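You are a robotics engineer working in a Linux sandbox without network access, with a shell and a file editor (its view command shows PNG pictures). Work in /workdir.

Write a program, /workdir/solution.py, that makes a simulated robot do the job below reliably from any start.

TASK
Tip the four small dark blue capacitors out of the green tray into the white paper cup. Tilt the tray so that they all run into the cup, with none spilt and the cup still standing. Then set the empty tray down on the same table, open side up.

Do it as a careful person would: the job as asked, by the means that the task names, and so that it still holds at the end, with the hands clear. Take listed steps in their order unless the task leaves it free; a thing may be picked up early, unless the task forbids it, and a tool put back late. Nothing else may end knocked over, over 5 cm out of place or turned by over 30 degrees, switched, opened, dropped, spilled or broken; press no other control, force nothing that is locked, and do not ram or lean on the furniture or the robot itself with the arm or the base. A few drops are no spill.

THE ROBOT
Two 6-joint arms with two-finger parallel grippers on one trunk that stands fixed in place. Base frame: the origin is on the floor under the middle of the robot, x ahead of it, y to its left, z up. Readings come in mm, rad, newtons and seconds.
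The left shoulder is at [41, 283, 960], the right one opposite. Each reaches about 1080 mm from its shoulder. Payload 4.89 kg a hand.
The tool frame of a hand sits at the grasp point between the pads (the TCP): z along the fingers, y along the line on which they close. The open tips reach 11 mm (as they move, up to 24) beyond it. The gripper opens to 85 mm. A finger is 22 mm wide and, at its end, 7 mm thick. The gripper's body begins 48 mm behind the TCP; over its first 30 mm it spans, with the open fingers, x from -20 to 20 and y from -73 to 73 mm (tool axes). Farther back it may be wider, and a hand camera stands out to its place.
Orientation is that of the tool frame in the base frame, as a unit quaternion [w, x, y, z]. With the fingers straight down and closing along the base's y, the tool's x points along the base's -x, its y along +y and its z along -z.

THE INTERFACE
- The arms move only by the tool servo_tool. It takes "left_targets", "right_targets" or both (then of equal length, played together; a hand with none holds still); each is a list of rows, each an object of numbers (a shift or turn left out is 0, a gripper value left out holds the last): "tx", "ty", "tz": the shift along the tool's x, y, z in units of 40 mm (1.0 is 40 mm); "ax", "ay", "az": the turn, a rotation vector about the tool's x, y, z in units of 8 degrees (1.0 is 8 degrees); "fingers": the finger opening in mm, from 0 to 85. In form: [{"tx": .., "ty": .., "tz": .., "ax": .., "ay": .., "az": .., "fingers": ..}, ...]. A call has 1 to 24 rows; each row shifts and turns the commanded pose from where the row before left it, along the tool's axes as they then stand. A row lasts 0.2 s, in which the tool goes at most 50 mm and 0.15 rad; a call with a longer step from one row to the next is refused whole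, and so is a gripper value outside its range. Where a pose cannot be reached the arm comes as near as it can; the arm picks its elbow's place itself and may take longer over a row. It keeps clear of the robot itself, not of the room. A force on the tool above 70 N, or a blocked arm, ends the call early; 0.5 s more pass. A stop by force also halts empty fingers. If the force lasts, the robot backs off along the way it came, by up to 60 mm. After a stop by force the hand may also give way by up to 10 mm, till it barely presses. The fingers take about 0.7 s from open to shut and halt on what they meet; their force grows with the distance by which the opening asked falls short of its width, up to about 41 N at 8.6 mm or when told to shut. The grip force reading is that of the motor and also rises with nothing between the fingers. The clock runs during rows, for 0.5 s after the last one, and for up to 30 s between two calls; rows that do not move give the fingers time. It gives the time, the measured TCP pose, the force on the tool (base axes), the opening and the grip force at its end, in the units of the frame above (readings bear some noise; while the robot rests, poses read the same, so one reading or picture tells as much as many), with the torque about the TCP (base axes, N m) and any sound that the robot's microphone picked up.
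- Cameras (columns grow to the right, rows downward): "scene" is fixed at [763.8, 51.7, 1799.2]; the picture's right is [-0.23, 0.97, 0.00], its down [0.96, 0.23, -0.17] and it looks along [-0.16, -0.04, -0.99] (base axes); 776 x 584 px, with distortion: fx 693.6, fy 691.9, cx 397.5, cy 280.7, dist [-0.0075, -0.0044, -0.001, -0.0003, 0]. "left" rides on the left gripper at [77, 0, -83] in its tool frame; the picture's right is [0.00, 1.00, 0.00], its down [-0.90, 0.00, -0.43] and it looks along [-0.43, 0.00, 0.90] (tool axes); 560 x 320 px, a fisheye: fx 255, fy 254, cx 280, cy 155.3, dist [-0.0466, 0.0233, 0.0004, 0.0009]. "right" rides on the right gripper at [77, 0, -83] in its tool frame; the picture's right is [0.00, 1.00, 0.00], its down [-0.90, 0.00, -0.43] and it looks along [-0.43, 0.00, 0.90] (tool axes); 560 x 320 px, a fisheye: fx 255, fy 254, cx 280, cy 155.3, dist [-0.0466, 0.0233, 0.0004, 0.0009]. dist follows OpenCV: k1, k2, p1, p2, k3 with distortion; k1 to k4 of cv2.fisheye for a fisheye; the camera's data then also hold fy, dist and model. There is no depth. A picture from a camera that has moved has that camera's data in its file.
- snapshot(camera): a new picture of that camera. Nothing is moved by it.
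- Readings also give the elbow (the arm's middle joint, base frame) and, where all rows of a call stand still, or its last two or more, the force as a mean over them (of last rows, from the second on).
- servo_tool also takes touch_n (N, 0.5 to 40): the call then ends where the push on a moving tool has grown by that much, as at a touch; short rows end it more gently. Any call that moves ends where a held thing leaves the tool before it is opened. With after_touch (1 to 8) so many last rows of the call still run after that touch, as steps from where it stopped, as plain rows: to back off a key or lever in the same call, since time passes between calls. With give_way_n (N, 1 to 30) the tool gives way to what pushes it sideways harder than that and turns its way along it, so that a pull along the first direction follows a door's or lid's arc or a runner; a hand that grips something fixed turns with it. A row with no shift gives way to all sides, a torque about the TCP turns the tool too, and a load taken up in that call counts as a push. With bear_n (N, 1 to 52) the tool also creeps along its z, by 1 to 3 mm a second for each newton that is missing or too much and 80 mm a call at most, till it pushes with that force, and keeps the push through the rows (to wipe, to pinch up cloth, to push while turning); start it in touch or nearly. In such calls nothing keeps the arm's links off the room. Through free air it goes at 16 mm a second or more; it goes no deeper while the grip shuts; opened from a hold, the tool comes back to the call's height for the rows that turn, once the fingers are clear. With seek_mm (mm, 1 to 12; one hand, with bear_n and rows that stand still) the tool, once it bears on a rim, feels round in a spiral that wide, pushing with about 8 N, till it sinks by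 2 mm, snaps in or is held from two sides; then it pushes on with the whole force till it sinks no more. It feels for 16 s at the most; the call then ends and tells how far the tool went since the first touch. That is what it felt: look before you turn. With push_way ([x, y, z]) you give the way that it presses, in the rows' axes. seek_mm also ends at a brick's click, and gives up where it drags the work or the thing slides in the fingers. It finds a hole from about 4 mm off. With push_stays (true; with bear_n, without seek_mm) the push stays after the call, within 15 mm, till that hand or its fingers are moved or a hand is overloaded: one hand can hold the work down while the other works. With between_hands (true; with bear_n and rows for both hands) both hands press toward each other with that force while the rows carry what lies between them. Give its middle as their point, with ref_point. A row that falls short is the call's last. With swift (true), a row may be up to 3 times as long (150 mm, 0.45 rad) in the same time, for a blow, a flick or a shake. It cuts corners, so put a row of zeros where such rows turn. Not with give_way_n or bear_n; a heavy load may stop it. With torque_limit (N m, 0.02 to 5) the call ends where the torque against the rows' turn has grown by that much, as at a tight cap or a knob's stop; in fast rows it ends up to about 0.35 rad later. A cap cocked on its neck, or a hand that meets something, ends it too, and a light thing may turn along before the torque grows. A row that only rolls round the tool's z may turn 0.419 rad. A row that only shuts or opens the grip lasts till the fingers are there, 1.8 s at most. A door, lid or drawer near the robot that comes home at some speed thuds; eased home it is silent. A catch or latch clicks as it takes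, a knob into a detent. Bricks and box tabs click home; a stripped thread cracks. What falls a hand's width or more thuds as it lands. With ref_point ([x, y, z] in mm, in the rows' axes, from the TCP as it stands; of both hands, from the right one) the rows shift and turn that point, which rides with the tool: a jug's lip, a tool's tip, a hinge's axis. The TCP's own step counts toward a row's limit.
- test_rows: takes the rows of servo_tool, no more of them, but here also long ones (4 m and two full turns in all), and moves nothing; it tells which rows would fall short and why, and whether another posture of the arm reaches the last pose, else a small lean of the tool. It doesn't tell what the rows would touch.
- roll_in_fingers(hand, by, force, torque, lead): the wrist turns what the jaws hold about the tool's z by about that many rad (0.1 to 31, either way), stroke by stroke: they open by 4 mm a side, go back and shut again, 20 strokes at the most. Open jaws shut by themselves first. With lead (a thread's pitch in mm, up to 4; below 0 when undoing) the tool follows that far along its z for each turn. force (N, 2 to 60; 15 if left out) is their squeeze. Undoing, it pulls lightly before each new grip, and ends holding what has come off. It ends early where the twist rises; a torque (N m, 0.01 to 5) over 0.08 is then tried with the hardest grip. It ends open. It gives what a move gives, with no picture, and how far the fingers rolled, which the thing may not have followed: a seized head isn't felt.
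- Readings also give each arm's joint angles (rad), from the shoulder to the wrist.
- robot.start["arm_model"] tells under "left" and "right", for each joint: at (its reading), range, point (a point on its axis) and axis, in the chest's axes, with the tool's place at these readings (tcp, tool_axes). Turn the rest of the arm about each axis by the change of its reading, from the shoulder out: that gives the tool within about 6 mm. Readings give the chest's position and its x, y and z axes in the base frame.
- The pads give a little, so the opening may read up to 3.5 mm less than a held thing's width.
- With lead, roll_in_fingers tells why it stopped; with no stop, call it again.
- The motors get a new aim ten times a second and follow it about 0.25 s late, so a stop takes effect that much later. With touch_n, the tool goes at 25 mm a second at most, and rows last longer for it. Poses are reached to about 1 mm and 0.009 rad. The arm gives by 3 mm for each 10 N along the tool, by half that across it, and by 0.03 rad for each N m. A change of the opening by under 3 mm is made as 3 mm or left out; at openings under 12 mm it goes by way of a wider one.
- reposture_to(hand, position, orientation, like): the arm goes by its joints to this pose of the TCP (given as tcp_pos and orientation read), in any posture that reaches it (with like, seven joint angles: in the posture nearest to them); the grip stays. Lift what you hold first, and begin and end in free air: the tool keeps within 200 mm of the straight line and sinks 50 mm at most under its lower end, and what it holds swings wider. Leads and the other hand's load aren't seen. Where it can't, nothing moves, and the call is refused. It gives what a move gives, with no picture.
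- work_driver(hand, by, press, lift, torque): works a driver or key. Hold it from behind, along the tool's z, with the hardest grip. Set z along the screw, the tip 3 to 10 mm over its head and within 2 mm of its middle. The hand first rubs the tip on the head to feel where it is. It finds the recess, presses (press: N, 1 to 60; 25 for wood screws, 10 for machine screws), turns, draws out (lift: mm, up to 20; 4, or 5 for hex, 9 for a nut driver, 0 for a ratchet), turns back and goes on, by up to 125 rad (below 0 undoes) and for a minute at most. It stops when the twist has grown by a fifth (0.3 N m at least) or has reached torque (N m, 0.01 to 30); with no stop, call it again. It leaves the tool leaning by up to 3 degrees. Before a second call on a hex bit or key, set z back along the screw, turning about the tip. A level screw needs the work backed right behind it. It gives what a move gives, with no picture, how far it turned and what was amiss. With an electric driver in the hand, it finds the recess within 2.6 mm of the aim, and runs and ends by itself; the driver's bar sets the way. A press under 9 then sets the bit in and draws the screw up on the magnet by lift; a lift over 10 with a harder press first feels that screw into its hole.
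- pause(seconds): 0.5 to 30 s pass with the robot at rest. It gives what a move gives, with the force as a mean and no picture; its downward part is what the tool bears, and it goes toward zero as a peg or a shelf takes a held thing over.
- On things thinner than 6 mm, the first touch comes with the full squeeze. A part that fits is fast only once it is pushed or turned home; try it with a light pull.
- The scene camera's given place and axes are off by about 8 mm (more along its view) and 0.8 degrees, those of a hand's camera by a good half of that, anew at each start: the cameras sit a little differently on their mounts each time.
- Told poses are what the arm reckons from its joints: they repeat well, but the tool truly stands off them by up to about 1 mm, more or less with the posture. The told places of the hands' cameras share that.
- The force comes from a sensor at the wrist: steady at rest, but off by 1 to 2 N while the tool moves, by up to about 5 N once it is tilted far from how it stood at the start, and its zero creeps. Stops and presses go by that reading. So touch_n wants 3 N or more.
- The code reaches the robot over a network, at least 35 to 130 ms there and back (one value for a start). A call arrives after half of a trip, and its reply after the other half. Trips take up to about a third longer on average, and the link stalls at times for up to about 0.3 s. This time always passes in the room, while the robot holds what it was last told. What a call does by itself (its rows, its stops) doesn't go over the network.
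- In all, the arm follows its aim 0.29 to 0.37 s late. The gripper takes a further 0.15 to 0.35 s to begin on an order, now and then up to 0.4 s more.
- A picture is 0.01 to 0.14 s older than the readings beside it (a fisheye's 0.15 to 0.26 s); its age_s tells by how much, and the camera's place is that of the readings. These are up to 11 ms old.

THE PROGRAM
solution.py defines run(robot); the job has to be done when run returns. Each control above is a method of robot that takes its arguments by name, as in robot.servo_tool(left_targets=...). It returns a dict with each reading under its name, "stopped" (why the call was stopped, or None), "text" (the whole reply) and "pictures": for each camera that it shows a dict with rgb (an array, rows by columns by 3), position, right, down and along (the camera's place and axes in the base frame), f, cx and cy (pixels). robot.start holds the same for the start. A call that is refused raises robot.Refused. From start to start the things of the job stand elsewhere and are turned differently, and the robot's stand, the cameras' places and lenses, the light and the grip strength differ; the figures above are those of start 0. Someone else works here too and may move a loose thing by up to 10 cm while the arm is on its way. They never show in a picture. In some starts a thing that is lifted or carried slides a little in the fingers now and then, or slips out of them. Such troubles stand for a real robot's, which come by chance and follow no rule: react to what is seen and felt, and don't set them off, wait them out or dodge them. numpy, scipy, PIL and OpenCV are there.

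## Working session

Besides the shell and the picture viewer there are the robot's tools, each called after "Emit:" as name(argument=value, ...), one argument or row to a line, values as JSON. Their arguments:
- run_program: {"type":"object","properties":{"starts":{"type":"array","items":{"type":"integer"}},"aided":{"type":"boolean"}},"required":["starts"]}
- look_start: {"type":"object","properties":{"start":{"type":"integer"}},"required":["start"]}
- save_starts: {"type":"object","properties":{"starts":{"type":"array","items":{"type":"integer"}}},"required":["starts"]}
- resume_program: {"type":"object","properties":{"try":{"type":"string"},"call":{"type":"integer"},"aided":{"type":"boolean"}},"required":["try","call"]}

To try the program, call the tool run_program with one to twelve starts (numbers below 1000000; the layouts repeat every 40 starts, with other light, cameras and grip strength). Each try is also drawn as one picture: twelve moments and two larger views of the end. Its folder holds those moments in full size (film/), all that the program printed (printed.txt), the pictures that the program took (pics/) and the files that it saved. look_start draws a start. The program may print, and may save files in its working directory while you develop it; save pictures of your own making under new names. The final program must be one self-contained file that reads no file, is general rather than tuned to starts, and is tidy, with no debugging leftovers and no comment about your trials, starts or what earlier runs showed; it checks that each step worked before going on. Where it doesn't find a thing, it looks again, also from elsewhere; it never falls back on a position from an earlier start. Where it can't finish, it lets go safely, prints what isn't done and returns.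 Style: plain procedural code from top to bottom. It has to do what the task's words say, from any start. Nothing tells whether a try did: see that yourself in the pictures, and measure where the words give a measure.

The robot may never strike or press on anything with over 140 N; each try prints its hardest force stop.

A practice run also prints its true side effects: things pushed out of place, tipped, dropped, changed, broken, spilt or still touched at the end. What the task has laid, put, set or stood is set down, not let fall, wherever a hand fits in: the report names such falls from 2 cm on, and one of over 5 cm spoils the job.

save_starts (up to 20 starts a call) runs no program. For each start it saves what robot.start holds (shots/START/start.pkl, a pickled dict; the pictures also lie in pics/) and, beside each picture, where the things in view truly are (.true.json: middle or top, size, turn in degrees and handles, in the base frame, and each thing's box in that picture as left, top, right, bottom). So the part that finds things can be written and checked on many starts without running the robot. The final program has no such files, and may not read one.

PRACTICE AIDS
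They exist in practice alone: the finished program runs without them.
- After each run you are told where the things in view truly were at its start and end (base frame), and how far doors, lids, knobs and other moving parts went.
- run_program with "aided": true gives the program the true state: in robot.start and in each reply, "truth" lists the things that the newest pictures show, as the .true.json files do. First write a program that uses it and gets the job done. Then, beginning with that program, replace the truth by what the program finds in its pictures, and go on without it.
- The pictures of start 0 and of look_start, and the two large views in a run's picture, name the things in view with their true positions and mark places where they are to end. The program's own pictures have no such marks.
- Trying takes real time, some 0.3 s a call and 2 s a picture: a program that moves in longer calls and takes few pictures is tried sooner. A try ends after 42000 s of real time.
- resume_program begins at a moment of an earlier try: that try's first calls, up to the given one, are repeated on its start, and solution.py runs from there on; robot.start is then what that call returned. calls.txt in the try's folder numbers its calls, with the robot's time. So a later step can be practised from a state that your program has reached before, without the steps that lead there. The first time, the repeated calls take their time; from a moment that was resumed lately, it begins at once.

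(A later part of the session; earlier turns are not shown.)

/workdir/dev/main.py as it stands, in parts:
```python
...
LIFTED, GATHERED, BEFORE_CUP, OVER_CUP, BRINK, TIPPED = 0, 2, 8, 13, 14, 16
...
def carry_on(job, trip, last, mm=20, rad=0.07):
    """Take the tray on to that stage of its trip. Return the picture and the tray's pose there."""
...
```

```bash
cd /workdir; ls; ls dev; sed -n 1,420p dev/main.py
```

```text
dev
pics
runs
shots
solution.py
start0
ev1.py
ev2.py
ev3.py
ev4.py
ev_cup.py
ev_hand.py
ev_mask.py
ev_plan.py
ev_tray.py
exp2.py
exp3.py
exp_head.py
inhand.py
kin.py
m.png
m0.png
m12.png
m18.png
m2.png
m6.png
main.py
mont.py
plan.py
score.py
search.py
search2.py
search3.py
short.py
summ.py
t.py
vis.py
vk.py
wrap.py
"""Tip the capacitors out of the green tray into the paper cup, then set the tray down.

One hand pinches a wall of the tray, tilts it until the capacitors have gathered in the
opposite corner, and pours them over that corner. The camera on that hand watches the
tray, its contents and the cup. Lengths are in mm, poses are 4 x 4 matrices. The tray's
frame lies in the middle of its underside; the cup's place is the middle of its rim.
"""
from itertools import product
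from types import SimpleNamespace

import cv2
import numpy as np
from scipy.optimize import least_squares
from scipy.spatial import ConvexHull
from scipy.spatial.transform import Rotation

X, Y, Z = np.eye(3)
HANDS = {"left": 1, "right": -1}

TRAY_HALF, TRAY_HEIGHT, WALL, FLOOR = np.array([80.0, 65.0]), 30.0, 3.0, 4.0
CUP_RADIUS, CUP_HEIGHT = 38.0, 92.0

TIP_LENGTH, TIP_HALF_WIDTH = 24.0, 11.0
LEAN, PINCH_HEIGHT, OPENING = np.radians(50), 30.0, 32.0
TIP_CLEARANCE = 2.5
HOVER = 180.0
ATTEMPTS = 20

# A stage of a trip: the tray's tilt in degrees, the share of the way to the goal, how far
# it stays behind the goal, and the height of its lowest point over the table.
POUR_STAGES = ([(tilt, 0, 0, 20) for tilt in (0, 15, 30)] + [(30, 0, 0, 50), (30, 0, 0, 80)]
               + [(30, share, 45, CUP_HEIGHT + 15) for share in (0.1, 0.4, 0.7, 1)]
               + [(tilt, 1, 18, CUP_HEIGHT + 11) for tilt in (36, 48, 60, 72, 84, 100, 113, 126)])
LIFTED, GATHERED, BEFORE_CUP, OVER_CUP, BRINK, TIPPED = 0, 2, 8, 13, 14, 16
LEVEL_STAGES = [(0, share, 0, 30) for share in np.linspace(0, 1, 5)]


class Trouble(Exception):
    """A step did not work out."""


# ---------------------------------------------------------------- geometry

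def dot(a, b):
    return (a * b).sum(-1)


def length(v):
    return np.linalg.norm(v, axis=-1)


def unit(v):
    return v / np.maximum(length(v), 1e-9)[..., None]


def joined(patches):
    return np.vstack([np.zeros((0, 3)), *patches])


def wrap(radians):
    return (radians + np.pi) % (2 * np.pi) - np.pi


def angle(a, b, axis):
    """The turn about the axis that takes a to b."""
    return np.arctan2(dot(np.cross(a, b), axis), dot(a, b) - dot(a, axis) * dot(b, axis))


def turn(vector):
    return Rotation.from_rotvec(vector).as_matrix()


def frame(rotation=np.eye(3), position=np.zeros(3)):
    pose = np.zeros(np.broadcast_shapes(rotation.shape[:-2], np.shape(position)[:-1]) + (4, 4))
    pose[..., :3, :3], pose[..., :3, 3], pose[..., 3, 3] = rotation, position, 1
    return pose


def place(pose, points):
    return points @ np.swapaxes(pose[..., :3, :3], -1, -2) + pose[..., None, :3, 3]


def raised(pose, height):
    return frame(position=Z * height) @ pose


def spin_between(a, b):
    """The rotation vector, in the axes of pose a, that turns it to pose b."""
    return Rotation.from_matrix(a[:3, :3].T @ b[:3, :3]).as_rotvec()


def apart(a, b):
    """How far two poses differ, a turn counting as the arc that it makes at 100 mm."""
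    return np.hypot(length(a[:3, 3] - b[:3, 3]), 100 * length(spin_between(a, b)))


def heading_of(pose):
    return np.arctan2(pose[1, 0], pose[0, 0])


def leaning_tool(lean, position):
    """A tool with its camera on top, leaning from straight down toward x."""
    return frame(turn(-Y * lean) @ np.diag([1.0, -1.0, -1.0]), position)


def ring(count):
    angles = np.arange(count) * 2 * np.pi / count
    return np.c_[np.cos(angles), np.sin(angles), np.zeros(count)]


def grid(centre, reach, pitch):
    steps = np.arange(-reach, reach + pitch / 2, pitch)
    return centre + steps[:, None, None] * X + steps[None, :, None] * Y


def in_line(eye, points, height):
    """Where the lines of sight from the eye to the points pass that height."""
    return eye + (points - eye) * (height - eye[2]) / (points[..., 2:] - eye[2])


def tray_corners(half):
    """Points round the tray's rounded corners, at its foot and at its rim."""
    bend = 5.0
    centres = np.array([[1, 1], [-1, 1], [-1, -1], [1, -1]]) * (half - bend)
    return np.array([[*(centre + bend * ring(12)[(3 * quarter + i) % 12, :2]), z]
                     for quarter, centre in enumerate(centres) for i in range(4)
                     for z in (0, TRAY_HEIGHT)])


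# ---------------------------------------------------------------- pictures

def camera_axes(pic):
    return np.array([pic["right"], pic["down"], pic["along"]])


def pixels_of(pic, points):
    local, k = (points - pic["position"]) @ camera_axes(pic).T, pic["dist"]
    if pic.get("model") == "fisheye":
        off = np.arctan2(length(local[..., :2]), local[..., 2])
        flat = unit(local[..., :2]) * (off * np.polyval([*k[::-1], 1], off ** 2))[..., None]
    else:
        flat, skew = local[..., :2] / np.maximum(local[..., 2:], 1), np.array([k[3], k[2]])
        square = np.minimum(dot(flat, flat), 1)[..., None]
        radial = np.polyval([k[4], k[1], k[0], 1], square)
        flat = flat * (radial + 2 * dot(flat, skew)[..., None]) + square * skew
    return flat * [pic["f"], pic["fy"]] + [pic["cx"], pic["cy"]]


def rays_of(pic, pixels):
    matrix = np.array([[pic["f"], 0, pic["cx"]], [0, pic["fy"], pic["cy"]], [0, 0, 1]])
    lens = cv2.fisheye if pic.get("model") == "fisheye" else cv2
    flat = lens.undistortPoints(pixels.astype(float)[:, None], matrix, np.array(pic["dist"], float))
    return unit(np.c_[flat[:, 0], np.ones(len(flat))] @ camera_axes(pic))


def sample(image, pic, points):
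    """What the image shows at a sheet of points; not a number outside the picture."""
    pixels = pixels_of(pic, points).astype(np.float32)
    return cv2.remap(image.astype(np.float32), pixels[..., 0], pixels[..., 1], cv2.INTER_LINEAR,
                     borderValue=np.nan)


def balanced(pic):
    """The picture, smoothed and freed of its colour cast."""
    rgb = cv2.GaussianBlur(pic["rgb"].astype(np.float32), (0, 0), 0.9) + 1
    lit = rgb[rgb.min(2) > min(10, rgb.min(2).mean() / 2)]
    return rgb * np.median(lit[:, 1:2] / lit, axis=0)


def greenness(rgb):
    return (rgb[..., 1] - np.maximum(rgb[..., 0], rgb[..., 2])) / np.maximum(rgb[..., 1], 25)


def green_mask(pic):
    rgb, box = balanced(pic), np.ones((5, 5))
    core = cv2.morphologyEx(np.uint8(greenness(rgb) > 0.14), cv2.MORPH_OPEN, np.ones((3, 3)))
    excess = rgb[..., 1] - (rgb[..., 0] + rgb[..., 2]) / 2
    fringe = (cv2.dilate(core, box) > 0) & (excess > 0.5 * cv2.dilate(excess, box))
    return np.uint8(fringe | (cv2.erode(core, box) > 0))


def brightness(pic):
    """Log brightness; not a number where the picture is black or shows the tray."""
    grey = cv2.GaussianBlur(pic["rgb"].astype(np.float32).mean(2), (0, 0), 0.7)
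    blind = cv2.dilate(np.uint8(grey < 6) | green_mask(pic), np.ones((5, 5)))
    return np.where(blind > 0, np.nan, np.log(grey + 5))


def outside_by(pic, rays, directions):
    """Pixels by which each ray passes outside the convex cone round the given directions."""
    ahead = unit(unit(directions).mean(0))
    right = unit(np.cross(pic["down"], ahead))
    flat = directions @ np.c_[right, np.cross(ahead, right)] / (directions @ ahead)[:, None]
    hull = directions[ConvexHull(flat).vertices]
    return (rays @ unit(np.cross(np.roll(hull, -1, 0), hull)).T).max(1) * pic["f"]


def green_outline(pic):
    """Rays along the outer edge of the largest green thing, which a finger may cut in two."""
    count, labels, stats, _ = cv2.connectedComponentsWithStats(green_mask(pic))
    areas = np.r_[0, stats[1:, cv2.CC_STAT_AREA]]
    if areas.max() < 600:
        return None
    beside = labels[cv2.dilate(np.uint8(labels == areas.argmax()), np.ones((61, 61))) > 0]
    patches = np.isin(labels, beside[areas[beside] > 0.2 * areas.max()])
    edge = np.vstack(cv2.findContours(np.uint8(patches), cv2.RETR_EXTERNAL, cv2.CHAIN_APPROX_NONE)[0])
    rays = rays_of(pic, edge[:, 0])
    framed = np.all((edge[:, 0] > 2) & (edge[:, 0] < np.array(labels.shape[::-1]) - 3), axis=1)
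    right, down, along = camera_axes(pic) @ rays.T
    on_hand = (pic.get("model") == "fisheye") & (down > 0.35 * along) & (np.abs(right) < 0.9 * along)
    rays = rays[framed & ~on_hand & (outside_by(pic, rays, rays) > -1.5)]
    return rays[::max(1, len(rays) // 150)] if len(rays) > 60 else None


def fit_tray(pic, guess, half, slack, pivot=np.zeros(3)):
    """The tray's pose from its outline, or None. Slack: its likely shifts and turns (degrees)."""
    rays, corners = green_outline(pic), tray_corners(half)
    if rays is None:
        return None

    def posed(change):
        rotation = turn(np.radians(change[3:]))
        return guess @ frame(rotation, change[:3] + pivot - rotation @ pivot)

    def misses(change):
        return outside_by(pic, rays, place(posed(change), corners) - pic["position"]) + 0.5

    def residuals(change, soft):
        miss = misses(change)
        return np.r_[0.3 * miss / (1 + (miss / soft) ** 2) ** 0.25, change / slack]

    change = np.zeros(6)
    for soft in (5.0, 1.0):
        change = least_squares(residuals, change, args=(soft,), max_nfev=40).x
    miss = misses(change)
    return posed(change) if np.mean(np.abs(miss) < 1.5) > 0.65 and np.mean(miss > 2) < 0.1 else None


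def find_tray(pic):
    """The pose of a tray that lies level in full view, or None. Its size tells its distance."""
    rays = green_outline(pic)
    if rays is None or rays[:, 2].max() > -0.3:
        return None
    middle, size, degrees = cv2.minAreaRect(np.float32(-500 * rays[:, :2] / rays[:, 2:]))
    if not 1.05 < max(size) / max(min(size), 1) < 1.45:
        return None
    rim = pic["position"] + np.array([*middle, -500]) * 2 * TRAY_HALF.sum() / sum(size)
    guess = frame(turn(Z * np.radians(degrees + 90 * (size[0] < size[1]))), rim - Z * TRAY_HEIGHT)
    return fit_tray(pic, guess, TRAY_HALF, [50, 50, 200, 0.5, 0.5, 20])


def find_cup(pic, near, reach, likeness=0.73):
    """The middle of a light rim round a darker hollow, level with near, or None."""
    light, pitch, border = brightness(pic), 1.5, 40
    spots = grid(near, reach + border * pitch, pitch)
    flat = sample(light, pic, spots)

    def around(offset):
        return np.roll(flat, -np.round(offset[:2] / pitch).astype(int), (0, 1))

    edged, hollow, seen = np.zeros((3,) + flat.shape, np.float32)
    for way in ring(24):
        step = around(way * CUP_RADIUS) - around(way * (CUP_RADIUS - 6))
        depth = around(way * (CUP_RADIUS + 9)) - around(way * 15)
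        edged += np.nan_to_num(np.clip(step / 0.2, -1, 1))
        hollow += np.nan_to_num(np.clip(depth / 0.3, -1, 1))
        seen += np.isfinite(step)
    inner = np.s_[border:-border, border:-border]
    score = np.where(seen >= 14, np.minimum(edged, 1.5 * hollow) / (seen + 3), 0)[inner]
    middle = spots[inner][np.unravel_index(score.argmax(), score.shape)]

    ways, radii = ring(72), np.arange(CUP_RADIUS - 9, CUP_RADIUS + 5, 0.5)
    rise = np.diff(sample(light, pic, middle + ways[:, None] * radii[:, None]), axis=1)
    clear = np.isfinite(rise).all(1)
    if clear.sum() < 30:
        return None
    edge = ways[clear, :2] * (radii[rise[clear].argmax(1), None] + 0.25)
    fit = least_squares(lambda c: np.r_[length(edge - c[:2]) - c[2], c[2] - CUP_RADIUS + 2],
                        [0, 0, CUP_RADIUS - 2], loss="cauchy")
    roundness = np.mean(np.abs(fit.fun) < 2)
    return middle + [*fit.x[:2], 0] if (score.max() + roundness) / 2 > likeness else None


def contents(pic, tray, half):
    """Patches of spots, in the tray's frame, at which something else shows inside the tray."""
    spots, eye = grid(Z * 14, 100, 1.0), place(np.linalg.inv(tray), np.array([pic["position"]]))[0]
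    foreign = sample(greenness(balanced(pic)), pic, place(tray, spots)) < 0.05
    foreign &= np.all(np.abs(in_line(eye, spots, TRAY_HEIGHT)[..., :2]) < half - WALL, axis=-1)
    disc = cv2.getStructuringElement(cv2.MORPH_ELLIPSE, (7, 7))
    count, labels = cv2.connectedComponents(cv2.morphologyEx(np.uint8(foreign), cv2.MORPH_OPEN, disc))
    return [spots[labels == label] for label in range(1, count)]


def strays(pic, cup, near, reach, before=None):
    """Patches of spots on the table at which something small and dark lies, and did not before."""
    spots = grid(np.array([*near[:2], cup[2] - CUP_HEIGHT + 6]), reach, 1.5)
    light = sample(brightness(pic), pic, spots)
    ground = cv2.morphologyEx(np.nan_to_num(light), cv2.MORPH_CLOSE, np.ones((31, 31)))
    if before is not None:
        earlier = sample(brightness(before), pic, spots)
        ground = np.fmin(ground, earlier - np.nanmedian(earlier - light))
    outside_cup = length(in_line(pic["position"], spots, cup[2]) - cup) > CUP_RADIUS + 2
    dark = np.uint8((light < ground - 0.6) & outside_cup)
    count, labels = cv2.connectedComponents(cv2.morphologyEx(dark, cv2.MORPH_OPEN, np.ones((3, 3))))
    patches = [spots[labels == label] for label in range(1, count)]
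    return [patch for patch in patches if len(patch) > 30 and np.ptp(patch, axis=0).max() < 60]


# ---------------------------------------------------------------- planning

def arm_model(start, hand):
    """The arm's six moving joints and its tool, in the base frame."""
    model, six = start["arm_model"][hand], [0, 1, 3, 4, 5, 6]
    axes, origin = np.array(start["chest axes"]), np.array(start["chest position"])
    at, limits, point, axis = (np.array(model[key])[six] for key in ("at", "range", "point", "axis"))
    tool = frame((model["tool_axes"] @ axes).T, model["tcp"] @ axes + origin)
    return SimpleNamespace(at=at, limits=limits, point=point @ axes + origin, axis=unit(axis @ axes),
                           tool=tool)


def posture(arm, tools):
    """Joint angles (elbow up) for the tool poses, and balls that enclose forearm and hand."""
    point, axis, at = arm.point, arm.axis, arm.at
    x, _, z, tcp = np.moveaxis(tools[..., :3, :], -1, 0)
    x0, _, z0, tcp0 = arm.tool[:3].T
    hand_length = dot(tcp0 - point[4], z0)
    wrist0, wrist = tcp0 - hand_length * z0, tcp - hand_length * z
    out = (wrist - point[0]) * [1, 1, 0]
    sine = np.clip(dot(wrist0 - point[0], axis[1]) / length(out), -1, 1)[..., None]
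    across = sine * unit(out) + np.sqrt(1 - sine ** 2) * np.cross(Z, unit(out))
    ahead, ahead0 = np.cross(across, Z), np.cross(axis[1], Z)
    fifth = unit(np.cross(across, z)) * np.sign(dot(np.cross(axis[1], z0), axis[4]))
    knuckle = wrist - fifth * dot(wrist0 - point[3], axis[4])
    upper, fore = (np.hypot(dot(link, ahead0), link[2]) for link in np.diff(point[1:4], axis=0))
    far, high = dot(knuckle - point[0], ahead), knuckle[..., 2] - point[0, 2]
    cosine = (far ** 2 + high ** 2 - upper ** 2 - fore ** 2) / (2 * upper * fore)
    bend = np.arccos(np.clip(cosine, -1, 1))
    lift = np.arctan2(far, high) - np.arctan2(fore * np.sin(bend), upper + fore * np.cos(bend))
    pitch = angle(ahead, fifth, across) - angle(ahead0, axis[4], axis[1])
    joints = np.stack([
        at[0] + angle(axis[1], across, axis[0]), lift, bend,
        at[3] + lift - at[1] + bend - at[2] - pitch,
        at[4] + angle(across, z, fifth) - angle(axis[1], z0, axis[4]),
        at[5] + angle(fifth, x, z * dot(axis[5], z0)) - angle(axis[4], x0, axis[5])], -1)
    elbow = point[0] + upper * (np.sin(lift)[..., None] * ahead + np.cos(lift)[..., None] * Z)
    side = knuckle - across * dot(wrist0 - point[3], axis[1])
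    centres = np.stack([(side + elbow) / 2, side, knuckle, wrist, tcp - 150 * z, tcp - 90 * z,
                        tcp + 77 * x - 83 * z], -2)
    middle = arm.limits.mean(1)
    return middle + wrap(joints - middle), centres, np.array([55, 65, 60, 55, 45, 45, 35])


def cup_gap(points, cup):
    beside, above = length((points - cup)[..., :2]) - CUP_RADIUS, points[..., 2] - cup[2]
    return np.hypot(np.maximum(beside, 0), np.maximum(above, 0))


def penalty(*margins):
    """Nothing for margins above 1, rising as they shrink, and infinite once one is used up."""
    margins = np.stack(margins)
    return np.where(margins.min(0) > 0, (np.maximum(1 - margins, 0) ** 2).sum(0), np.inf)


def arm_strain(job, hand, tools):
    """The cost of these tool poses for the joints and for nearness to table and cup; the joints."""
    arm = job.arms[hand]
    joints, centres, radii = posture(arm, tools)
    room = np.minimum(joints - arm.limits[:, 0], arm.limits[:, 1] - joints).min(-1)
    gap = (np.minimum(centres[..., 2] - job.table, cup_gap(centres, job.cup)) - radii).min(-1)
    return penalty((room - 0.06) / 0.3, (joints[..., 2] - 0.25) / 0.65,
                   (np.sin(joints[..., 4]) - 0.25) / 0.45, (gap - 10) / 50), joints


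def strain(job, trip, trays):
    """The same for holding the tray at these poses, with its own nearness to the cup."""
    foot = tray_corners(trip.half)[2::8]
    edges = np.linspace(foot, np.roll(foot, 1, 0), 6).reshape(-1, 3)
    gap = cup_gap(place(trays, np.r_[edges, edges + Z * TRAY_HEIGHT]), job.cup).min(-1)
    cost, joints = arm_strain(job, trip.hand, trays @ trip.tool)
    return cost + penalty((gap - 2) / 8), joints


def stage_pose(job, trip, stage, heading):
    """The tray's pose at a stage of its trip, for one heading or for many."""
    tilt, share, back, height = stage
    swing = turn(np.multiply.outer(heading, Z))
    rotation = swing @ turn(np.cross(Z, trip.way) * np.radians(tilt))
    at_rest = trip.rest[:3, 3] - rotation @ Z * TRAY_HEIGHT / 2
    at_goal = trip.goal - back * swing @ trip.way - rotation @ trip.lip
    position = (1 - share) * at_rest + share * at_goal
    lowest = place(frame(rotation), tray_corners(trip.half))[..., 2].min(-1)
    position[..., 2] = job.table + height - lowest
    return frame(rotation, position)


def route(job, trip):
    """The easiest run of the tray's headings through the stages of the trip, and its cost."""
    turns = np.radians(np.arange(0, 360, 7.5))
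    headings, swing = heading_of(trip.rest) + turns, np.abs(wrap(turns[:, None] - turns))
    total, last = strain(job, trip, np.stack([raised(trip.rest, h) for h in (HOVER, 50, 0)]))
    total, last, choices = np.where(turns == 0, total.sum(), np.inf), last[-1], []
    for index, stage in enumerate(trip.stages):
        if np.isinf(total.min()):
            return None, np.inf
        cost, joints = strain(job, trip, stage_pose(job, trip, stage, headings))
        step = np.abs(joints[:, None] - last).max(-1)
        limit = np.radians(1 if index == 0 else 16 if stage[0] > 85 else 31)
        effort = 0.3 * (step ** 2 + (swing / limit) ** 2)
        options = np.where((step < 1) & (swing < limit), total + effort, np.inf)
        choices.append(options.argmin(1))
        total, last = options.min(1) + cost, joints
    picks = [total.argmin()]
    for choice in choices[:0:-1]:
        picks.append(choice[picks[-1]])
    return headings[picks[::-1]], total.min()


def cheapest(plans):
    return min((plan for plan in plans if plan.cost < np.inf), key=lambda plan: plan.cost, default=None)
```

```bash
cd /workdir; sed -n 420,840p dev/main.py; cat dev/wrap.py
```

```text
def plan_trip(job, stages, goal):
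    """The best way to take the tray and bring it to the goal, or None."""
    trips = []
    for hand, quarter, side, offset in product(HANDS, range(4), (1, -1), (0, -25, 25)):
        half, rest = np.roll(TRAY_HALF, quarter), job.tray @ frame(turn(Z * quarter * np.pi / 2))
        tool = leaning_tool(LEAN, [offset, side * (half[1] - WALL / 2), PINCH_HEIGHT])
        if np.all(np.abs(place(np.linalg.inv(rest), job.load) - tool[:3, 3])[:, :2] < 28, axis=1).any():
            continue
        trip = SimpleNamespace(hand=hand, half=half, rest=rest, tool=tool, way=unit(X - side * Y),
                               stages=stages, goal=goal, pouring=stages is POUR_STAGES)
        trip.lip = trip.corner = np.array([half[0], -side * half[1], TRAY_HEIGHT]) * trip.pouring
        trip.headings, cost = route(job, trip)
        failures = sum(apart(rest @ tool, missed) < 20 for missed in job.missed)
        trip.cost = cost + abs(offset) / 25 + 3 * failures
        trips.append(trip)
    return cheapest(trips)


def choose_trip(job):
    """Pour if that is still to do. A tray that has fallen far goes back to its place first."""
    here = job.tray[:3, 3]
    pour_it, put_back = (POUR_STAGES, job.cup), (LEVEL_STAGES, job.home)
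    if job.poured:
        wishes = [put_back, (LEVEL_STAGES, here)]
    elif length((here - job.home)[:2]) < 50:
        wishes = [pour_it] if job.placed else [pour_it, put_back]
    else:
        wishes = [pour_it, put_back] if job.placed else [put_back, pour_it]
    return next(filter(None, (plan_trip(job, *wish) for wish in wishes)), None)


def plan_pick(job, patch):
    """The hand and tool poses that take a spilt capacitor and lay it in the tray, or None."""
    spot = np.array([*patch.mean(0)[:2], job.table])
    if sum(length(missed[:3, 3] - spot) < 45 for missed in job.missed) >= 3:
        return None
    axis = np.linalg.svd(patch - patch.mean(0), full_matrices=False)[2][0]
    slots = place(job.tray, grid(Z * FLOOR, 20, 20).reshape(-1, 3))
    slot = max(slots, key=lambda slot: length(job.load - slot).min(initial=100))
    others = np.vstack([place(job.tray, grid(Z * 10, 1, 0.1).reshape(-1, 3) * [*TRAY_HALF, 1]),
                        *(other for other in job.strays if other is not patch)])
    fingers = np.array([[0, y, z] for y in (-25, 25) for z in (-40, -10, 20)])
    picks = []
    for hand, lean, heading in product(HANDS, np.radians([25, 50]), np.radians(range(0, 360, 15))):
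        tool = frame(turn(Z * heading), spot) @ leaning_tool(lean, np.zeros(3))
        take = frame(position=Z * TIP_CLEARANCE - tool[:3, :3] @ [-TIP_HALF_WIDTH, 0, TIP_LENGTH]) @ tool
        lay, points = frame(position=slot - spot) @ take, place(take, fingers)
        gap = min(cup_gap(points, job.cup).min(), length(points[:, None] - others).min())
        cost = arm_strain(job, hand, np.stack([take, raised(take, HOVER), lay]))[0].sum()
        cost += 3 * dot(take[:3, 1], axis) ** 2 + max(20 - gap, 0) / 3 + lean
        cost += 3 * sum(apart(take, missed) < 40 for missed in job.missed)
        picks.append(SimpleNamespace(hand=hand, take=take, lay=lay, spot=spot, cost=cost))
    return cheapest(picks)


# ---------------------------------------------------------------- moving and looking

def tool_pose(job, hand):
    w, *vector = job.readings[hand + "_orientation"]
    return frame(Rotation.from_quat([*vector, w]).as_matrix(), job.readings[hand + "_tcp_pos"])


def width(job, hand):
    return job.readings[hand + "_gripper_width"]


def move(job, hand, poses, mm=40, rad=0.13, fingers=None, **touch):
    """Lead the tool through the poses, by at most mm and rad a row. Return whether it was stopped."""
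    pose, rows = tool_pose(job, hand), []
    for goal in poses:
        shift, spin = goal[:3, 3] - pose[:3, 3], spin_between(pose, goal)
        count = int(max(length(shift) / mm, length(spin) / rad)) + 1
        for row in range(count):
            axes = pose[:3, :3] @ turn(spin * row / count)
            steps = np.r_[shift @ axes / 40, np.degrees(spin) / 8] / count
            rows.append(dict(zip(("tx", "ty", "tz", "ax", "ay", "az"), steps.tolist())))
        pose = goal
    rows += [{"tx": 0.0}] * (1 if fingers is None else 3)
    if fingers is not None:
        rows[0]["fingers"] = fingers
    for first in range(0, len(rows), 24):
        job.readings = job.robot.servo_tool(**{hand + "_targets": rows[first:first + 24]}, **touch)
        if job.readings["stopped"]:
            return True
    return False


def move_freely(job, hand, poses, **how):
    if move(job, hand, poses, **how) or apart(tool_pose(job, hand), poses[-1]) > 8:
        raise Trouble(f"the {hand} hand did not get where it was sent")


def feel_down(job, hand, aim, high, low):
    """Lower the tool until it touches, slowly from low on. Return its height over the aim."""
    if not (move(job, hand, [raised(aim, high), raised(aim, low)], mm=5, touch_n=5)
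            or move(job, hand, [raised(aim, -20)], mm=2, touch_n=4)):
        raise Trouble("the hand felt nothing under it")
    return tool_pose(job, hand)[2, 3] - aim[2, 3]


def shut_at(job, hand, aim, opening):
    """Feel for the ground under the open fingers and shut them just over it. Return the aim's error."""
    error = feel_down(job, hand, aim, 45, 10) + TIP_CLEARANCE
    if error > 12:
        raise Trouble("a finger met something on its way down")
    move_freely(job, hand, [raised(aim, error)], mm=10)
    move(job, hand, [raised(aim, error)], fingers=opening)
    return error


def let_go(job, hand, opening):
    """Open the fingers and lift the hand clear."""
    move(job, hand, [tool_pose(job, hand)], fingers=opening)
    tool = tool_pose(job, hand)
    rise = max(job.table + PINCH_HEIGHT + HOVER - tool[2, 3], 0)
    move(job, hand, [raised(tool, min(rise, 40)), raised(tool, rise)], mm=20)


def swing_to(job, hand, pose):
    """Take the empty hand through free air to a pose, in the posture that the plans assume."""
    if apart(tool_pose(job, hand), pose) < 5:
        return
    joints = np.insert(posture(job.arms[hand], pose)[0], 2, 0.0)
    orientation = np.roll(Rotation.from_matrix(pose[:3, :3]).as_quat(), 1)
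    job.readings = job.robot.reposture_to(hand=hand, position=pose[:3, 3].tolist(),
                                          orientation=orientation.tolist(), like=joints.tolist())
    if apart(tool_pose(job, hand), pose) > 15:
        raise Trouble(f"the {hand} hand did not get where it was sent")


def park(job, hand):
    swing_to(job, hand, frame(np.diag([-1.0, 1.0, -1.0]), [400, HANDS[hand] * 480, 1200]))


def hover(job, hand, pose):
    """Bring this hand high over a pose, with the other one out of the way."""
    park(job, "right" if hand == "left" else "left")
    swing_to(job, hand, raised(pose, HOVER))


def look(job, camera):
    """A new picture, with the camera's place corrected as far as that is known."""
    pic = dict(job.robot.snapshot(camera=camera)["pictures"][camera])
    pic["position"] = pic["position"] + job.camera_shift[camera] @ camera_axes(pic)
    return pic


def views(job):
    """Pictures of the table: from the scene camera, then from the hands in ever new places."""
    for hand in HANDS:
        park(job, hand)
    yield look(job, "scene")
    for hand, side in HANDS.items():
        for x, y in ((720, 120), (520, 120), (520, -120), (720, -120), (680, 380), (480, 380)):
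            swing_to(job, hand, leaning_tool(np.radians(25), [x, side * y, 1100]))
            yield look(job, hand)
        park(job, hand)
        yield look(job, "scene")


# ---------------------------------------------------------------- the steps of the job

def survey(job):
    """Find the tray, what lies in it, the cup, and what is spilt. Return whether both were found."""
    job.tray = job.cup = scene = None
    for pic in views(job):
        scene = scene or pic
        if job.tray is None and (tray := find_tray(pic)) is not None:
            job.load = place(tray, joined(contents(pic, tray, TRAY_HALF)))
            job.poured = job.poured and len(job.load) == 0
            job.sighting = tray[:3, 3] if pic is scene else None
            if job.home is None:
                job.home, job.table, job.first_view = tray[:3, 3], tray[2, 3], scene
            job.tray = frame(turn(Z * heading_of(tray)), [*tray[:2, 3], job.table])
        if job.tray is not None:
            job.cup = find_cup(pic, job.tray[:3, 3] + Z * CUP_HEIGHT, 420)
        if job.cup is not None:
            job.strays = strays(scene, job.cup, (job.cup + job.home) / 2, 400, job.first_view)
            return True
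    return False


def approach(job, trip):
    """Bring the open fingers over the wall, aiming anew with the hand's camera on the way."""
    planned = trip.rest
    hover(job, trip.hand, planned @ trip.tool)
    for height in (110, 50, 50, 50):
        move_freely(job, trip.hand, [raised(trip.rest @ trip.tool, height)], fingers=OPENING)
        seen = fit_tray(look(job, trip.hand), trip.rest, trip.half, [50, 50, 20, 0.5, 0.5, 20])
        if seen is None or apart(seen, planned) > 55:
            raise Trouble("the tray is not where it was seen before")
        aimed, trip.rest = trip.rest, frame(turn(Z * heading_of(seen)), seen[:3, 3])
        if height == 50 and apart(aimed, trip.rest) < 8:
            return
    raise Trouble("the tray does not stay in its place")


def holding(job, trip):
    return 1.2 < width(job, trip.hand) < WALL + 4.5


def pinch(job, trip):
    """Shut the fingers on the wall. The first pinch also tells the table's height."""
    trip.rest = raised(trip.rest, shut_at(job, trip.hand, trip.rest @ trip.tool, 0))
    if not holding(job, trip):
        raise Trouble("the fingers did not shut on the tray's wall")
    if not job.table_felt:
        job.table, job.table_felt = trip.rest[2, 3], True
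        job.cup[2] = job.table + CUP_HEIGHT
        if length((trip.rest[:3, 3] - job.home)[:2]) < 50:
            job.home = trip.rest[:3, 3]


def calibrate(job, trip):
    """Correct the cameras' places by the tray, whose wall lies between the pads at a known depth."""
    pic, tool, spot = look(job, trip.hand), tool_pose(job, trip.hand), trip.tool[:3, 3]
    tray = tool @ np.linalg.inv(trip.tool)
    seen = fit_tray(pic, tray, trip.half, [20, 20, 20, 0.3, 0.3, 2], spot)
    if seen is None or apart(seen, tray) > 25:
        raise Trouble("the tray does not show between the fingers")
    error = place(seen, spot[None])[0] - tool[:3, 3]
    shift = -np.array([dot(error, tool[:3, 1]), 0, error[2] / pic["along"][2]])
    job.camera_shift[trip.hand] += shift
    trip.pinch = trip.tool = np.linalg.inv(frame(position=shift @ camera_axes(pic)) @ seen) @ tool
    if job.sighting is not None and length((trip.rest[:3, 3] - job.sighting)[:2]) < 35:
        job.camera_shift["scene"] += camera_axes(job.first_view) @ (trip.rest[:3, 3] - job.sighting)


def watch(job, trip):
    """See how the tray sits in the fingers now. Return the picture and the tray's pose, if seen."""
    for _ in range(2):
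        if holding(job, trip):
            pic, tool = look(job, trip.hand), tool_pose(job, trip.hand)
            tray = fit_tray(pic, tool @ np.linalg.inv(trip.pinch), trip.half, [8, 1, 10, 2, 8, 1],
                            trip.pinch[:3, 3])
            if tray is not None:
                trip.tool = np.linalg.inv(tray) @ tool
                return pic, tray
        job.readings = job.robot.pause(seconds=0.5)
    if not holding(job, trip):
        raise Trouble("the tray has left the fingers")
    return None, None


def load_seen(trip, pic, tray):
    """Spots at which capacitors show in the held tray, from its corner; the hand is left out."""
    return joined(patch - trip.corner for patch in contents(pic, tray, trip.half)
                  if length((patch - trip.tool[:3, 3])[:, :2]).min() > 15 and len(patch) > 80)


def stage_poses(job, trip):
    return np.array([stage_pose(job, trip, *pair) for pair in zip(trip.stages, trip.headings)])


def nearest_stage(job, trip):
    tool = tool_pose(job, trip.hand)
    return int(np.argmin([apart(tool, pose @ trip.tool) for pose in stage_poses(job, trip)]))


def carry_on(job, trip, last, mm=20, rad=0.07):
    """Take the tray on to that stage of its trip. Return the picture and the tray's pose there."""
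    trays = stage_poses(job, trip)[min(nearest_stage(job, trip) + 1, last):last + 1]
    tools = trays @ trip.tool
    if np.isinf(strain(job, trip, trays)[0].sum()):
        raise Trouble("the way ahead is out of the arm's reach")
    stopped = move(job, trip.hand, tools, mm=mm, rad=rad)
    pic, tray = watch(job, trip)
    if stopped or apart(tool_pose(job, trip.hand), tools[-1]) > 8:
        raise Trouble("the tray did not get where it was sent")
    if tray is None:
        raise Trouble("the tray is not seen clearly in the fingers")
    slid = max((trip.tool[2, 3] - PINCH_HEIGHT) / 8, length(spin_between(trip.tool, trip.pinch)) / 0.2)
    if slid > (1 if last < OVER_CUP else 2):
        raise Trouble("the tray has slid too far in the fingers")
    return pic, tray


def aim_lip(job, trip, stage, **pace):
    """Carry the tray to a stage by the cup, and aim the gathered capacitors at the cup from there."""
    sideways = np.cross(Z, trip.way)
    for _ in range(4):
        pic, tray = carry_on(job, trip, stage, **pace)
        expected, cup = job.cup, find_cup(pic, job.cup, 130)
        if cup is None:
            raise Trouble("the cup is not seen beside the tray")
        job.cup = trip.goal = cup
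        spread = load_seen(trip, pic, tray) @ sideways
        if len(spread):
            trip.lip = trip.corner + sideways * np.clip(0.3 * (spread.min() + spread.max()), -10, 10)
        if length(cup - expected) < 12:
            return
    raise Trouble("the cup does not stay in its place")


def pour(job, trip):
    """Gather the capacitors in the corner, bring that over the cup and tip them in."""
    carry_on(job, trip, LIFTED, mm=8)
    if (cup := find_cup(look(job, "scene"), job.cup, 130)) is not None:
        job.cup = trip.goal = cup
    headings, cost = route(job, trip)
    if np.isinf(cost):
        raise Trouble("the cup cannot be reached with this grip")
    trip.headings = headings
    carry_on(job, trip, GATHERED, mm=15, rad=0.04)
    aim_lip(job, trip, BEFORE_CUP)
    aim_lip(job, trip, OVER_CUP, mm=15)
    carry_on(job, trip, BRINK, mm=10, rad=0.04)
    pic, tray = carry_on(job, trip, TIPPED, mm=10, rad=0.02)
    job.poured = not any(length(load_seen(trip, pic, tray)[:, :2]) < 60)


def set_down(job, trip):
    """Bring the tray back level and lower it until the table bears it."""
    stage = nearest_stage(job, trip)
    for _ in range(3):
        if trip.pouring and stage > LIFTED:
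            way_back = stage_poses(job, trip)[stage - 1::-1]
            move(job, trip.hand, way_back @ trip.tool, mm=25, rad=0.1)
            watch(job, trip)
            stage = nearest_stage(job, trip)
    over = stage_poses(job, trip)[LIFTED if trip.pouring else stage]
    feel_down(job, trip.hand, raised(over, job.table - over[2, 3]) @ trip.tool, 12, 8)
    _, tray = watch(job, trip)
    if tray is None or abs(tray[2, 3] - job.table) > 6 or tray[2, 2] < np.cos(0.1):
        raise Trouble("the tray did not come to rest on the table")


def make_trip(job, trip):
    """Take the tray, pour or shift it, and put it down again whatever happens on the way."""
    job.missed.append(trip.rest @ trip.tool)
    try:
        approach(job, trip)
        pinch(job, trip)
        calibrate(job, trip)
        job.missed.pop()
        job.placed = False
        try:
            if trip.pouring:
                pour(job, trip)
            else:
                carry_on(job, trip, LIFTED, mm=8)
                carry_on(job, trip, len(LEVEL_STAGES) - 1)
        except Trouble as trouble:
            if not holding(job, trip):
                raise
            print(f"Putting the tray down: {trouble}.")
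        set_down(job, trip)
        job.placed = True
    finally:
        let_go(job, trip.hand, OPENING)


def fetch_stray(job, pick):
    """Take a spilt capacitor off the table and lay it in the tray, to be tipped out again."""
    hand, opening = pick.hand, 44
    job.missed.append(pick.take)
    hover(job, hand, pick.take)
    try:
        move_freely(job, hand, [raised(pick.take, 110)], fingers=75)
        offsets = [(patch.mean(0) - pick.spot) * [1, 1, 0]
                   for patch in strays(look(job, hand), job.cup, pick.spot, 60)]
        if not offsets or length(offset := min(offsets, key=length)) > 20:
            raise Trouble("no capacitor lies where one seemed to")
        take = frame(position=offset) @ pick.take
        move_freely(job, hand, [raised(take, 110)], fingers=opening)
        shut_at(job, hand, take, 7)
        if not 9 < width(job, hand) < 30:
            raise Trouble("the fingers did not shut on the capacitor")
        opening = width(job, hand) + 12
        low_way = raised(np.linspace(take, pick.lay, 12), 45)
        height = 45 if cup_gap(low_way[:, :3, 3], job.cup).min() > 90 else CUP_HEIGHT + 25
        stopped = move(job, hand, [raised(take, height), raised(pick.lay, height)], mm=20)
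        if stopped or width(job, hand) < 9:
            raise Trouble("the capacitor has left the fingers")
        feel_down(job, hand, pick.lay, 35, 8)
        job.missed.pop()
        job.poured = False
    finally:
        let_go(job, hand, opening)


def not_done(job):
    """What the job still lacks."""
    checks = [(job.tray is not None, "the tray is not to be seen"),
              (job.tray is None or job.cup is not None, "no standing cup is to be seen"),
              (job.poured, "the tray is not tipped out into the cup"),
              (not job.strays, "something lies spilt on the table"),
              (job.placed, "the tray is not properly set down")]
    return [lack for met, lack in checks if not met]


def run(robot):
    job = SimpleNamespace(robot=robot, readings=robot.start, tray=None, cup=None, home=None,
                          strays=[], missed=[], table_felt=False, poured=False, placed=True,
                          arms={hand: arm_model(robot.start, hand) for hand in HANDS},
                          camera_shift={camera: np.zeros(3) for camera in ("scene", *HANDS)})
    for attempts_left in range(ATTEMPTS, -1, -1):
        try:
            if not survey(job) or not attempts_left:
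                break
            if pick := cheapest(filter(None, (plan_pick(job, patch) for patch in job.strays))):
                fetch_stray(job, pick)
            elif job.poured and job.placed:
                break
            elif trip := choose_trip(job):
                make_trip(job, trip)
            else:
                print("No grip on the tray lets the arm go where it has to.")
                break
        except (Trouble, robot.Refused) as trouble:
            print(f"Looking again: {trouble}.")
    lacks = not_done(job)
    print("Not done: " + "; ".join(lacks) + "." if lacks else "Done.")


# ==== development wrapper ====
import pickle as _pickle, time as _time, traceback as _tb
np.set_printoptions(suppress=True, linewidth=200, precision=1)
_L = []
def _log(*a):
    open('log.txt', 'a').write(' '.join(str(x) for x in a) + '\n')
_print = print
def print(*a):
    _log('PRINT', *a); _print(*a)
class _Robot:
    def __init__(s, r): s.r = r; s.start = r.start; s.Refused = r.Refused; s.n = 0; s.last = r.start
    def __getattr__(s, name):
        def call(**kw):
            s.n += 1
            try: out = getattr(s.r, name)(**kw)
            except s.r.Refused as e:
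                _log(s.n, name, 'REFUSED', e); raise
            if name == 'snapshot':
                d = dict(out); d['readings'] = {k: v for k, v in s.last.items() if k.startswith(('left', 'right'))}
                _pickle.dump(d, open('p%03d_%s.pkl' % (s.n, kw['camera']), 'wb'))
                _log(s.n, 'snap', kw['camera'], [(t['name'][:3], t['centre'], t['yaw'], t['tilt']) for t in out.get('truth', []) if t['name'] in ('print tray', 'paper cup')], [[int(v) for v in t['centre']] for t in out.get('truth', []) if t['name'] == 'capacitor'] if kw['camera'] == 'scene' else '')
            else:
                s.last = out
                h = kw.get('hand') or ('left' if 'left_targets' in kw else 'right')
                _log(s.n, name[:5], h, len(kw.get(h + '_targets', [])), 't', out['clock'], out[h + '_tcp_pos'], 'F', out[h + '_ft_force'], 'w', out[h + '_gripper_width'], out[h + '_grasp_force'], out.get('heard', ''), (out['stopped'] or '')[:110])
            return out
        return call
def _trace(name, show):
    f = globals()[name]
    def g(*a, **k):
        out = f(*a, **k); _log('   ', name, show(out, *a)); return out
    globals()[name] = g
def _pose(T): return 'None' if T is None else '%s %s' % (T[:3, 3], np.degrees(Rotation.from_matrix(T[:3, :3]).as_rotvec()))
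_trace('find_cup', lambda o, *a: o)
_trace('find_tray', lambda o, *a: _pose(o))
_trace('survey', lambda o, job: 'load %d strays %s' % (len(job.load), [p.mean(0)[:2].round().tolist() for p in job.strays]))
_trace('plan_trip', lambda t, *a: t and (t.hand, t.pouring, round(t.cost, 1), t.tool[:3, 3], np.degrees(wrap(t.headings)).round()))
_trace('approach', lambda o, job, t: _pose(t.rest))
_trace('plan_pick', lambda p, *a: p and (p.hand, round(p.cost, 1), _pose(p.take)))
_trace('calibrate', lambda o, job, t: 'table %.1f scene %s shift %s pinch %s' % (job.table, job.camera_shift['scene'], job.camera_shift[t.hand], t.pinch[:3, 3]))
_trace('watch', lambda o, job, t: 'slide unseen' if o[1] is None else 'centre %s slide %s %s' % (place(o[1], Z[None] * 15)[0], t.tool[:3, 3] - t.pinch[:3, 3], np.degrees(spin_between(t.pinch, t.tool))))
_trace('load_seen', lambda o, t, *a: (len(o), o.mean(0) if len(o) else ''))
_run = run
def run(robot):
    try: _run(_Robot(robot))
    except Exception:
        _log(_tb.format_exc()); raise
```

```bash
cd /workdir; cat > dev/hack_spill.py <<'EOF'

# ==== dev hack: aim the first pour beside the cup ====
_spilt = []
_aim = aim_lip
def aim_lip(job, trip, stage, **pace):
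    _aim(job, trip, stage, **pace)
    if stage == OVER_CUP and not _spilt:
        _spilt.append(1)
        side = np.cross(Z, trip.way)
        trip.lip = trip.lip + side * 45
        carry_on(job, trip, stage, **pace)
EOF
cat dev/main.py dev/wrap.py dev/hack_spill.py > solution.py; cat dev/short.py; cat dev/score.py; ls runs
```

```text
import sys,re
for d in sys.argv[1:]:
    print('==',d)
    for l in open(d+'/log.txt').read().split('\n'):
        m=re.match(r"(\d+) snap (\w+) (.*)",l)
        if m:
            t=re.findall(r"\('(\w+)', \[(.*?)\], (.*?), (.*?)\)",m.group(3))
            print(m.group(1),m.group(2)[0],' '.join(f"{n}[{c.replace('.0','').replace(', ',' ')}|{y.replace('.0','')},{ti}]" for n,c,y,ti in t if n=='pri' or m.group(2)=='scene'),end=' ')
            continue
        if l.startswith('    watch'): print('slide',l.split('slide')[1]); continue
        if 'left the tool' in l or 'thud' in l or 'REFUSED' in l or ('stopped' in l and 'changed by' not in l): print('\n  !',re.sub(r' F \[.*?\]','',l)[:130]); continue
        if l.startswith('PRINT') or l.startswith('    plan') or l.startswith('    pinch') or l.startswith('    survey'): print('\n  ',l.strip()[:100])
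import sys,glob,pickle,re,numpy as np
for d in sys.argv[1:]:
    fs=sorted(glob.glob(d+'/p*.pkl')); L=open(d+'/log.txt').read()
    T=pickle.load(open(fs[-1],'rb')).get('truth',[]); T0=pickle.load(open(fs[0],'rb')).get('truth',[])
    g=lambda T,n:[t for t in T if t['name']==n]
    cup,tray,caps=g(T,'paper cup'),g(T,'print tray'),g(T,'capacitor')
    o=d.split('/')[-1]
    if cup and tray:
        c=np.array(cup[0]['centre']); n=sum(np.hypot(*(np.array(k['centre'])-c)[:2])<30 for k in caps)
        o+=' in %d/%d cup tilt %s moved %.0f tray tilt %s z %.0f'%(n,len(caps),cup[0]['tilt'],np.hypot(*(c-g(T0,'paper cup')[0]['centre'])[:2]),tray[0]['tilt'],tray[0]['centre'][2])
    ev=[]; last=None; tipped=False
    for l in L.split('\n'):
        m=re.match(r"\d+ snap \w+ \[\('pri', \[(.*?)\], (.*?), (.*?)\)",l)
        if m: last=m.group(3)
        if 'left the tool' in l or re.search(r'servo .* w 0\.0 ',l): ev.append('lost z%s after tilt %s'%(re.search(r't [\d.]+ \[.*?, .*?, (.*?)\]',l).group(1),last))
        if l.startswith('PRINT') and 'left the' not in l and 'Done.' not in l: ev.append(l[6:].split(': ')[-1][:40])
    print(o,re.findall(r'strays (.*)',L)[-1][:60],ev)
002_start8
003_start0
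003_start3
004_start1
004_start10
004_start11
004_start13
004_start15
004_start18
004_start2
004_start4
004_start5
004_start6
004_start7
004_start9
005_start17
005_start2
006_start0
006_start1
006_start10
006_start11
006_start13
006_start15
006_start5
007_start1
007_start10
007_start15
007_start3
007_start4
007_start5
007_start6
007_start7
008_start1
008_start40
008_start41
008_start42
008_start43
008_start44
008_start45
008_start46
008_start47
008_start48
008_start49
008_start50
009_start51
009_start52
009_start53
009_start54
009_start55
009_start56
009_start57
009_start58
009_start59
009_start80
009_start81
009_start82
010_start2
010_start54
010_start82
```

Emit:
run_program(
  starts=[83,84,87],
  aided=true,
)

```text
start 83: the program ran to its end; ended at 251 s after 118 calls; force stops 0; side effects: capacitor team on the floor; picture: runs/011_start83/film.png
truly, at the start (base frame, mm): print tray middle [710.0, 20.0, 755.0], turned -90.0 degrees; paper cup middle [729.0, -201.0, 786.0], turned 177.0 degrees; capacitor middle [710.0, 0.0, 755.0], turned 180.0 degrees; capacitor middle [710.0, 40.0, 755.0], turned 180.0 degrees; capacitor middle [730.0, 20.0, 755.0], turned 180.0 degrees; capacitor middle [690.0, 20.0, 755.0], turned 180.0 degrees; third wall-side table top top [945.0, 434.0, 740.0], turned -89.0 degrees
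truly, at the end (base frame, mm): print tray middle [713.0, 25.0, 755.0], turned -90.0 degrees; paper cup middle [728.0, -201.0, 786.0], turned 179.0 degrees; capacitor middle [737.0, -204.0, 752.0], turned -120.0 degrees; capacitor middle [165.0, -261.0, 7.0], turned 66.0 degrees; capacitor middle [713.0, -191.0, 757.0], turned -48.0 degrees; capacitor middle [724.0, -213.0, 752.0], turned 46.0 degrees; third wall-side table top top [945.0, 434.0, 740.0], turned -89.0 degrees
Done.

start 84: the program ran to its end; ended at 304 s after 174 calls; force stops 0; side effects: capacitor team on the floor; capacitor on the floor; capacitor on the floor; picture: runs/011_start84/film.png
truly, at the start (base frame, mm): print tray middle [860.0, 120.0, 755.0], turned -90.0 degrees; paper cup middle [879.0, -101.0, 786.0], turned 177.0 degrees; capacitor middle [860.0, 100.0, 755.0], turned 180.0 degrees; capacitor middle [860.0, 140.0, 755.0], turned 180.0 degrees; capacitor middle [880.0, 120.0, 755.0], turned 180.0 degrees; capacitor middle [840.0, 120.0, 755.0], turned 180.0 degrees; third wall-side table top top [1095.0, 533.0, 740.0], turned -89.0 degrees
truly, at the end (base frame, mm): print tray middle [858.0, 123.0, 755.0], turned -90.0 degrees; paper cup middle [878.0, -101.0, 786.0], turned 178.0 degrees; capacitor middle [620.0, 213.0, 7.0], turned -174.0 degrees; capacitor middle [870.0, -95.0, 753.0], turned 143.0 degrees; capacitor middle [372.0, -149.0, 7.0], turned 142.0 degrees; third wall-side table top top [1095.0, 533.0, 740.0], turned -89.0 degrees
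Putting the tray down: the cup is not seen beside the tray.
Putting the tray down: the tray has slid too far in the fingers.
Putting the tray down: the tray has slid too far in the fingers.
Looking again: the tray has left the fingers.
Done.

start 87: the program ran to its end; ended at 315 s after 154 calls; force stops 0; side effects: capacitor on the floor; picture: runs/011_start87/film.png
truly, at the start (base frame, mm): print tray middle [860.0, 120.0, 755.0], turned -90.0 degrees; paper cup middle [879.0, -101.0, 786.0], turned 177.0 degrees; capacitor middle [860.0, 100.0, 755.0], turned 180.0 degrees; capacitor middle [860.0, 140.0, 755.0], turned 180.0 degrees; capacitor middle [880.0, 120.0, 755.0], turned 180.0 degrees; capacitor middle [840.0, 120.0, 755.0], turned 180.0 degrees; third wall-side table top top [1095.0, 533.0, 740.0], turned -89.0 degrees
truly, at the end (base frame, mm): print tray middle [859.0, 115.0, 755.0], turned -94.0 degrees; paper cup middle [877.0, -103.0, 786.0], turned 179.0 degrees; capacitor middle [889.0, -109.0, 753.0], turned -6.0 degrees; capacitor middle [864.0, -109.0, 752.0], turned 30.0 degrees; capacitor middle [874.0, -94.0, 753.0], turned 6.0 degrees; third wall-side table top top [1095.0, 533.0, 740.0], turned -89.0 degrees
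Looking again: the tray has left the fingers.
Looking again: the tray has left the fingers.
Done.
```

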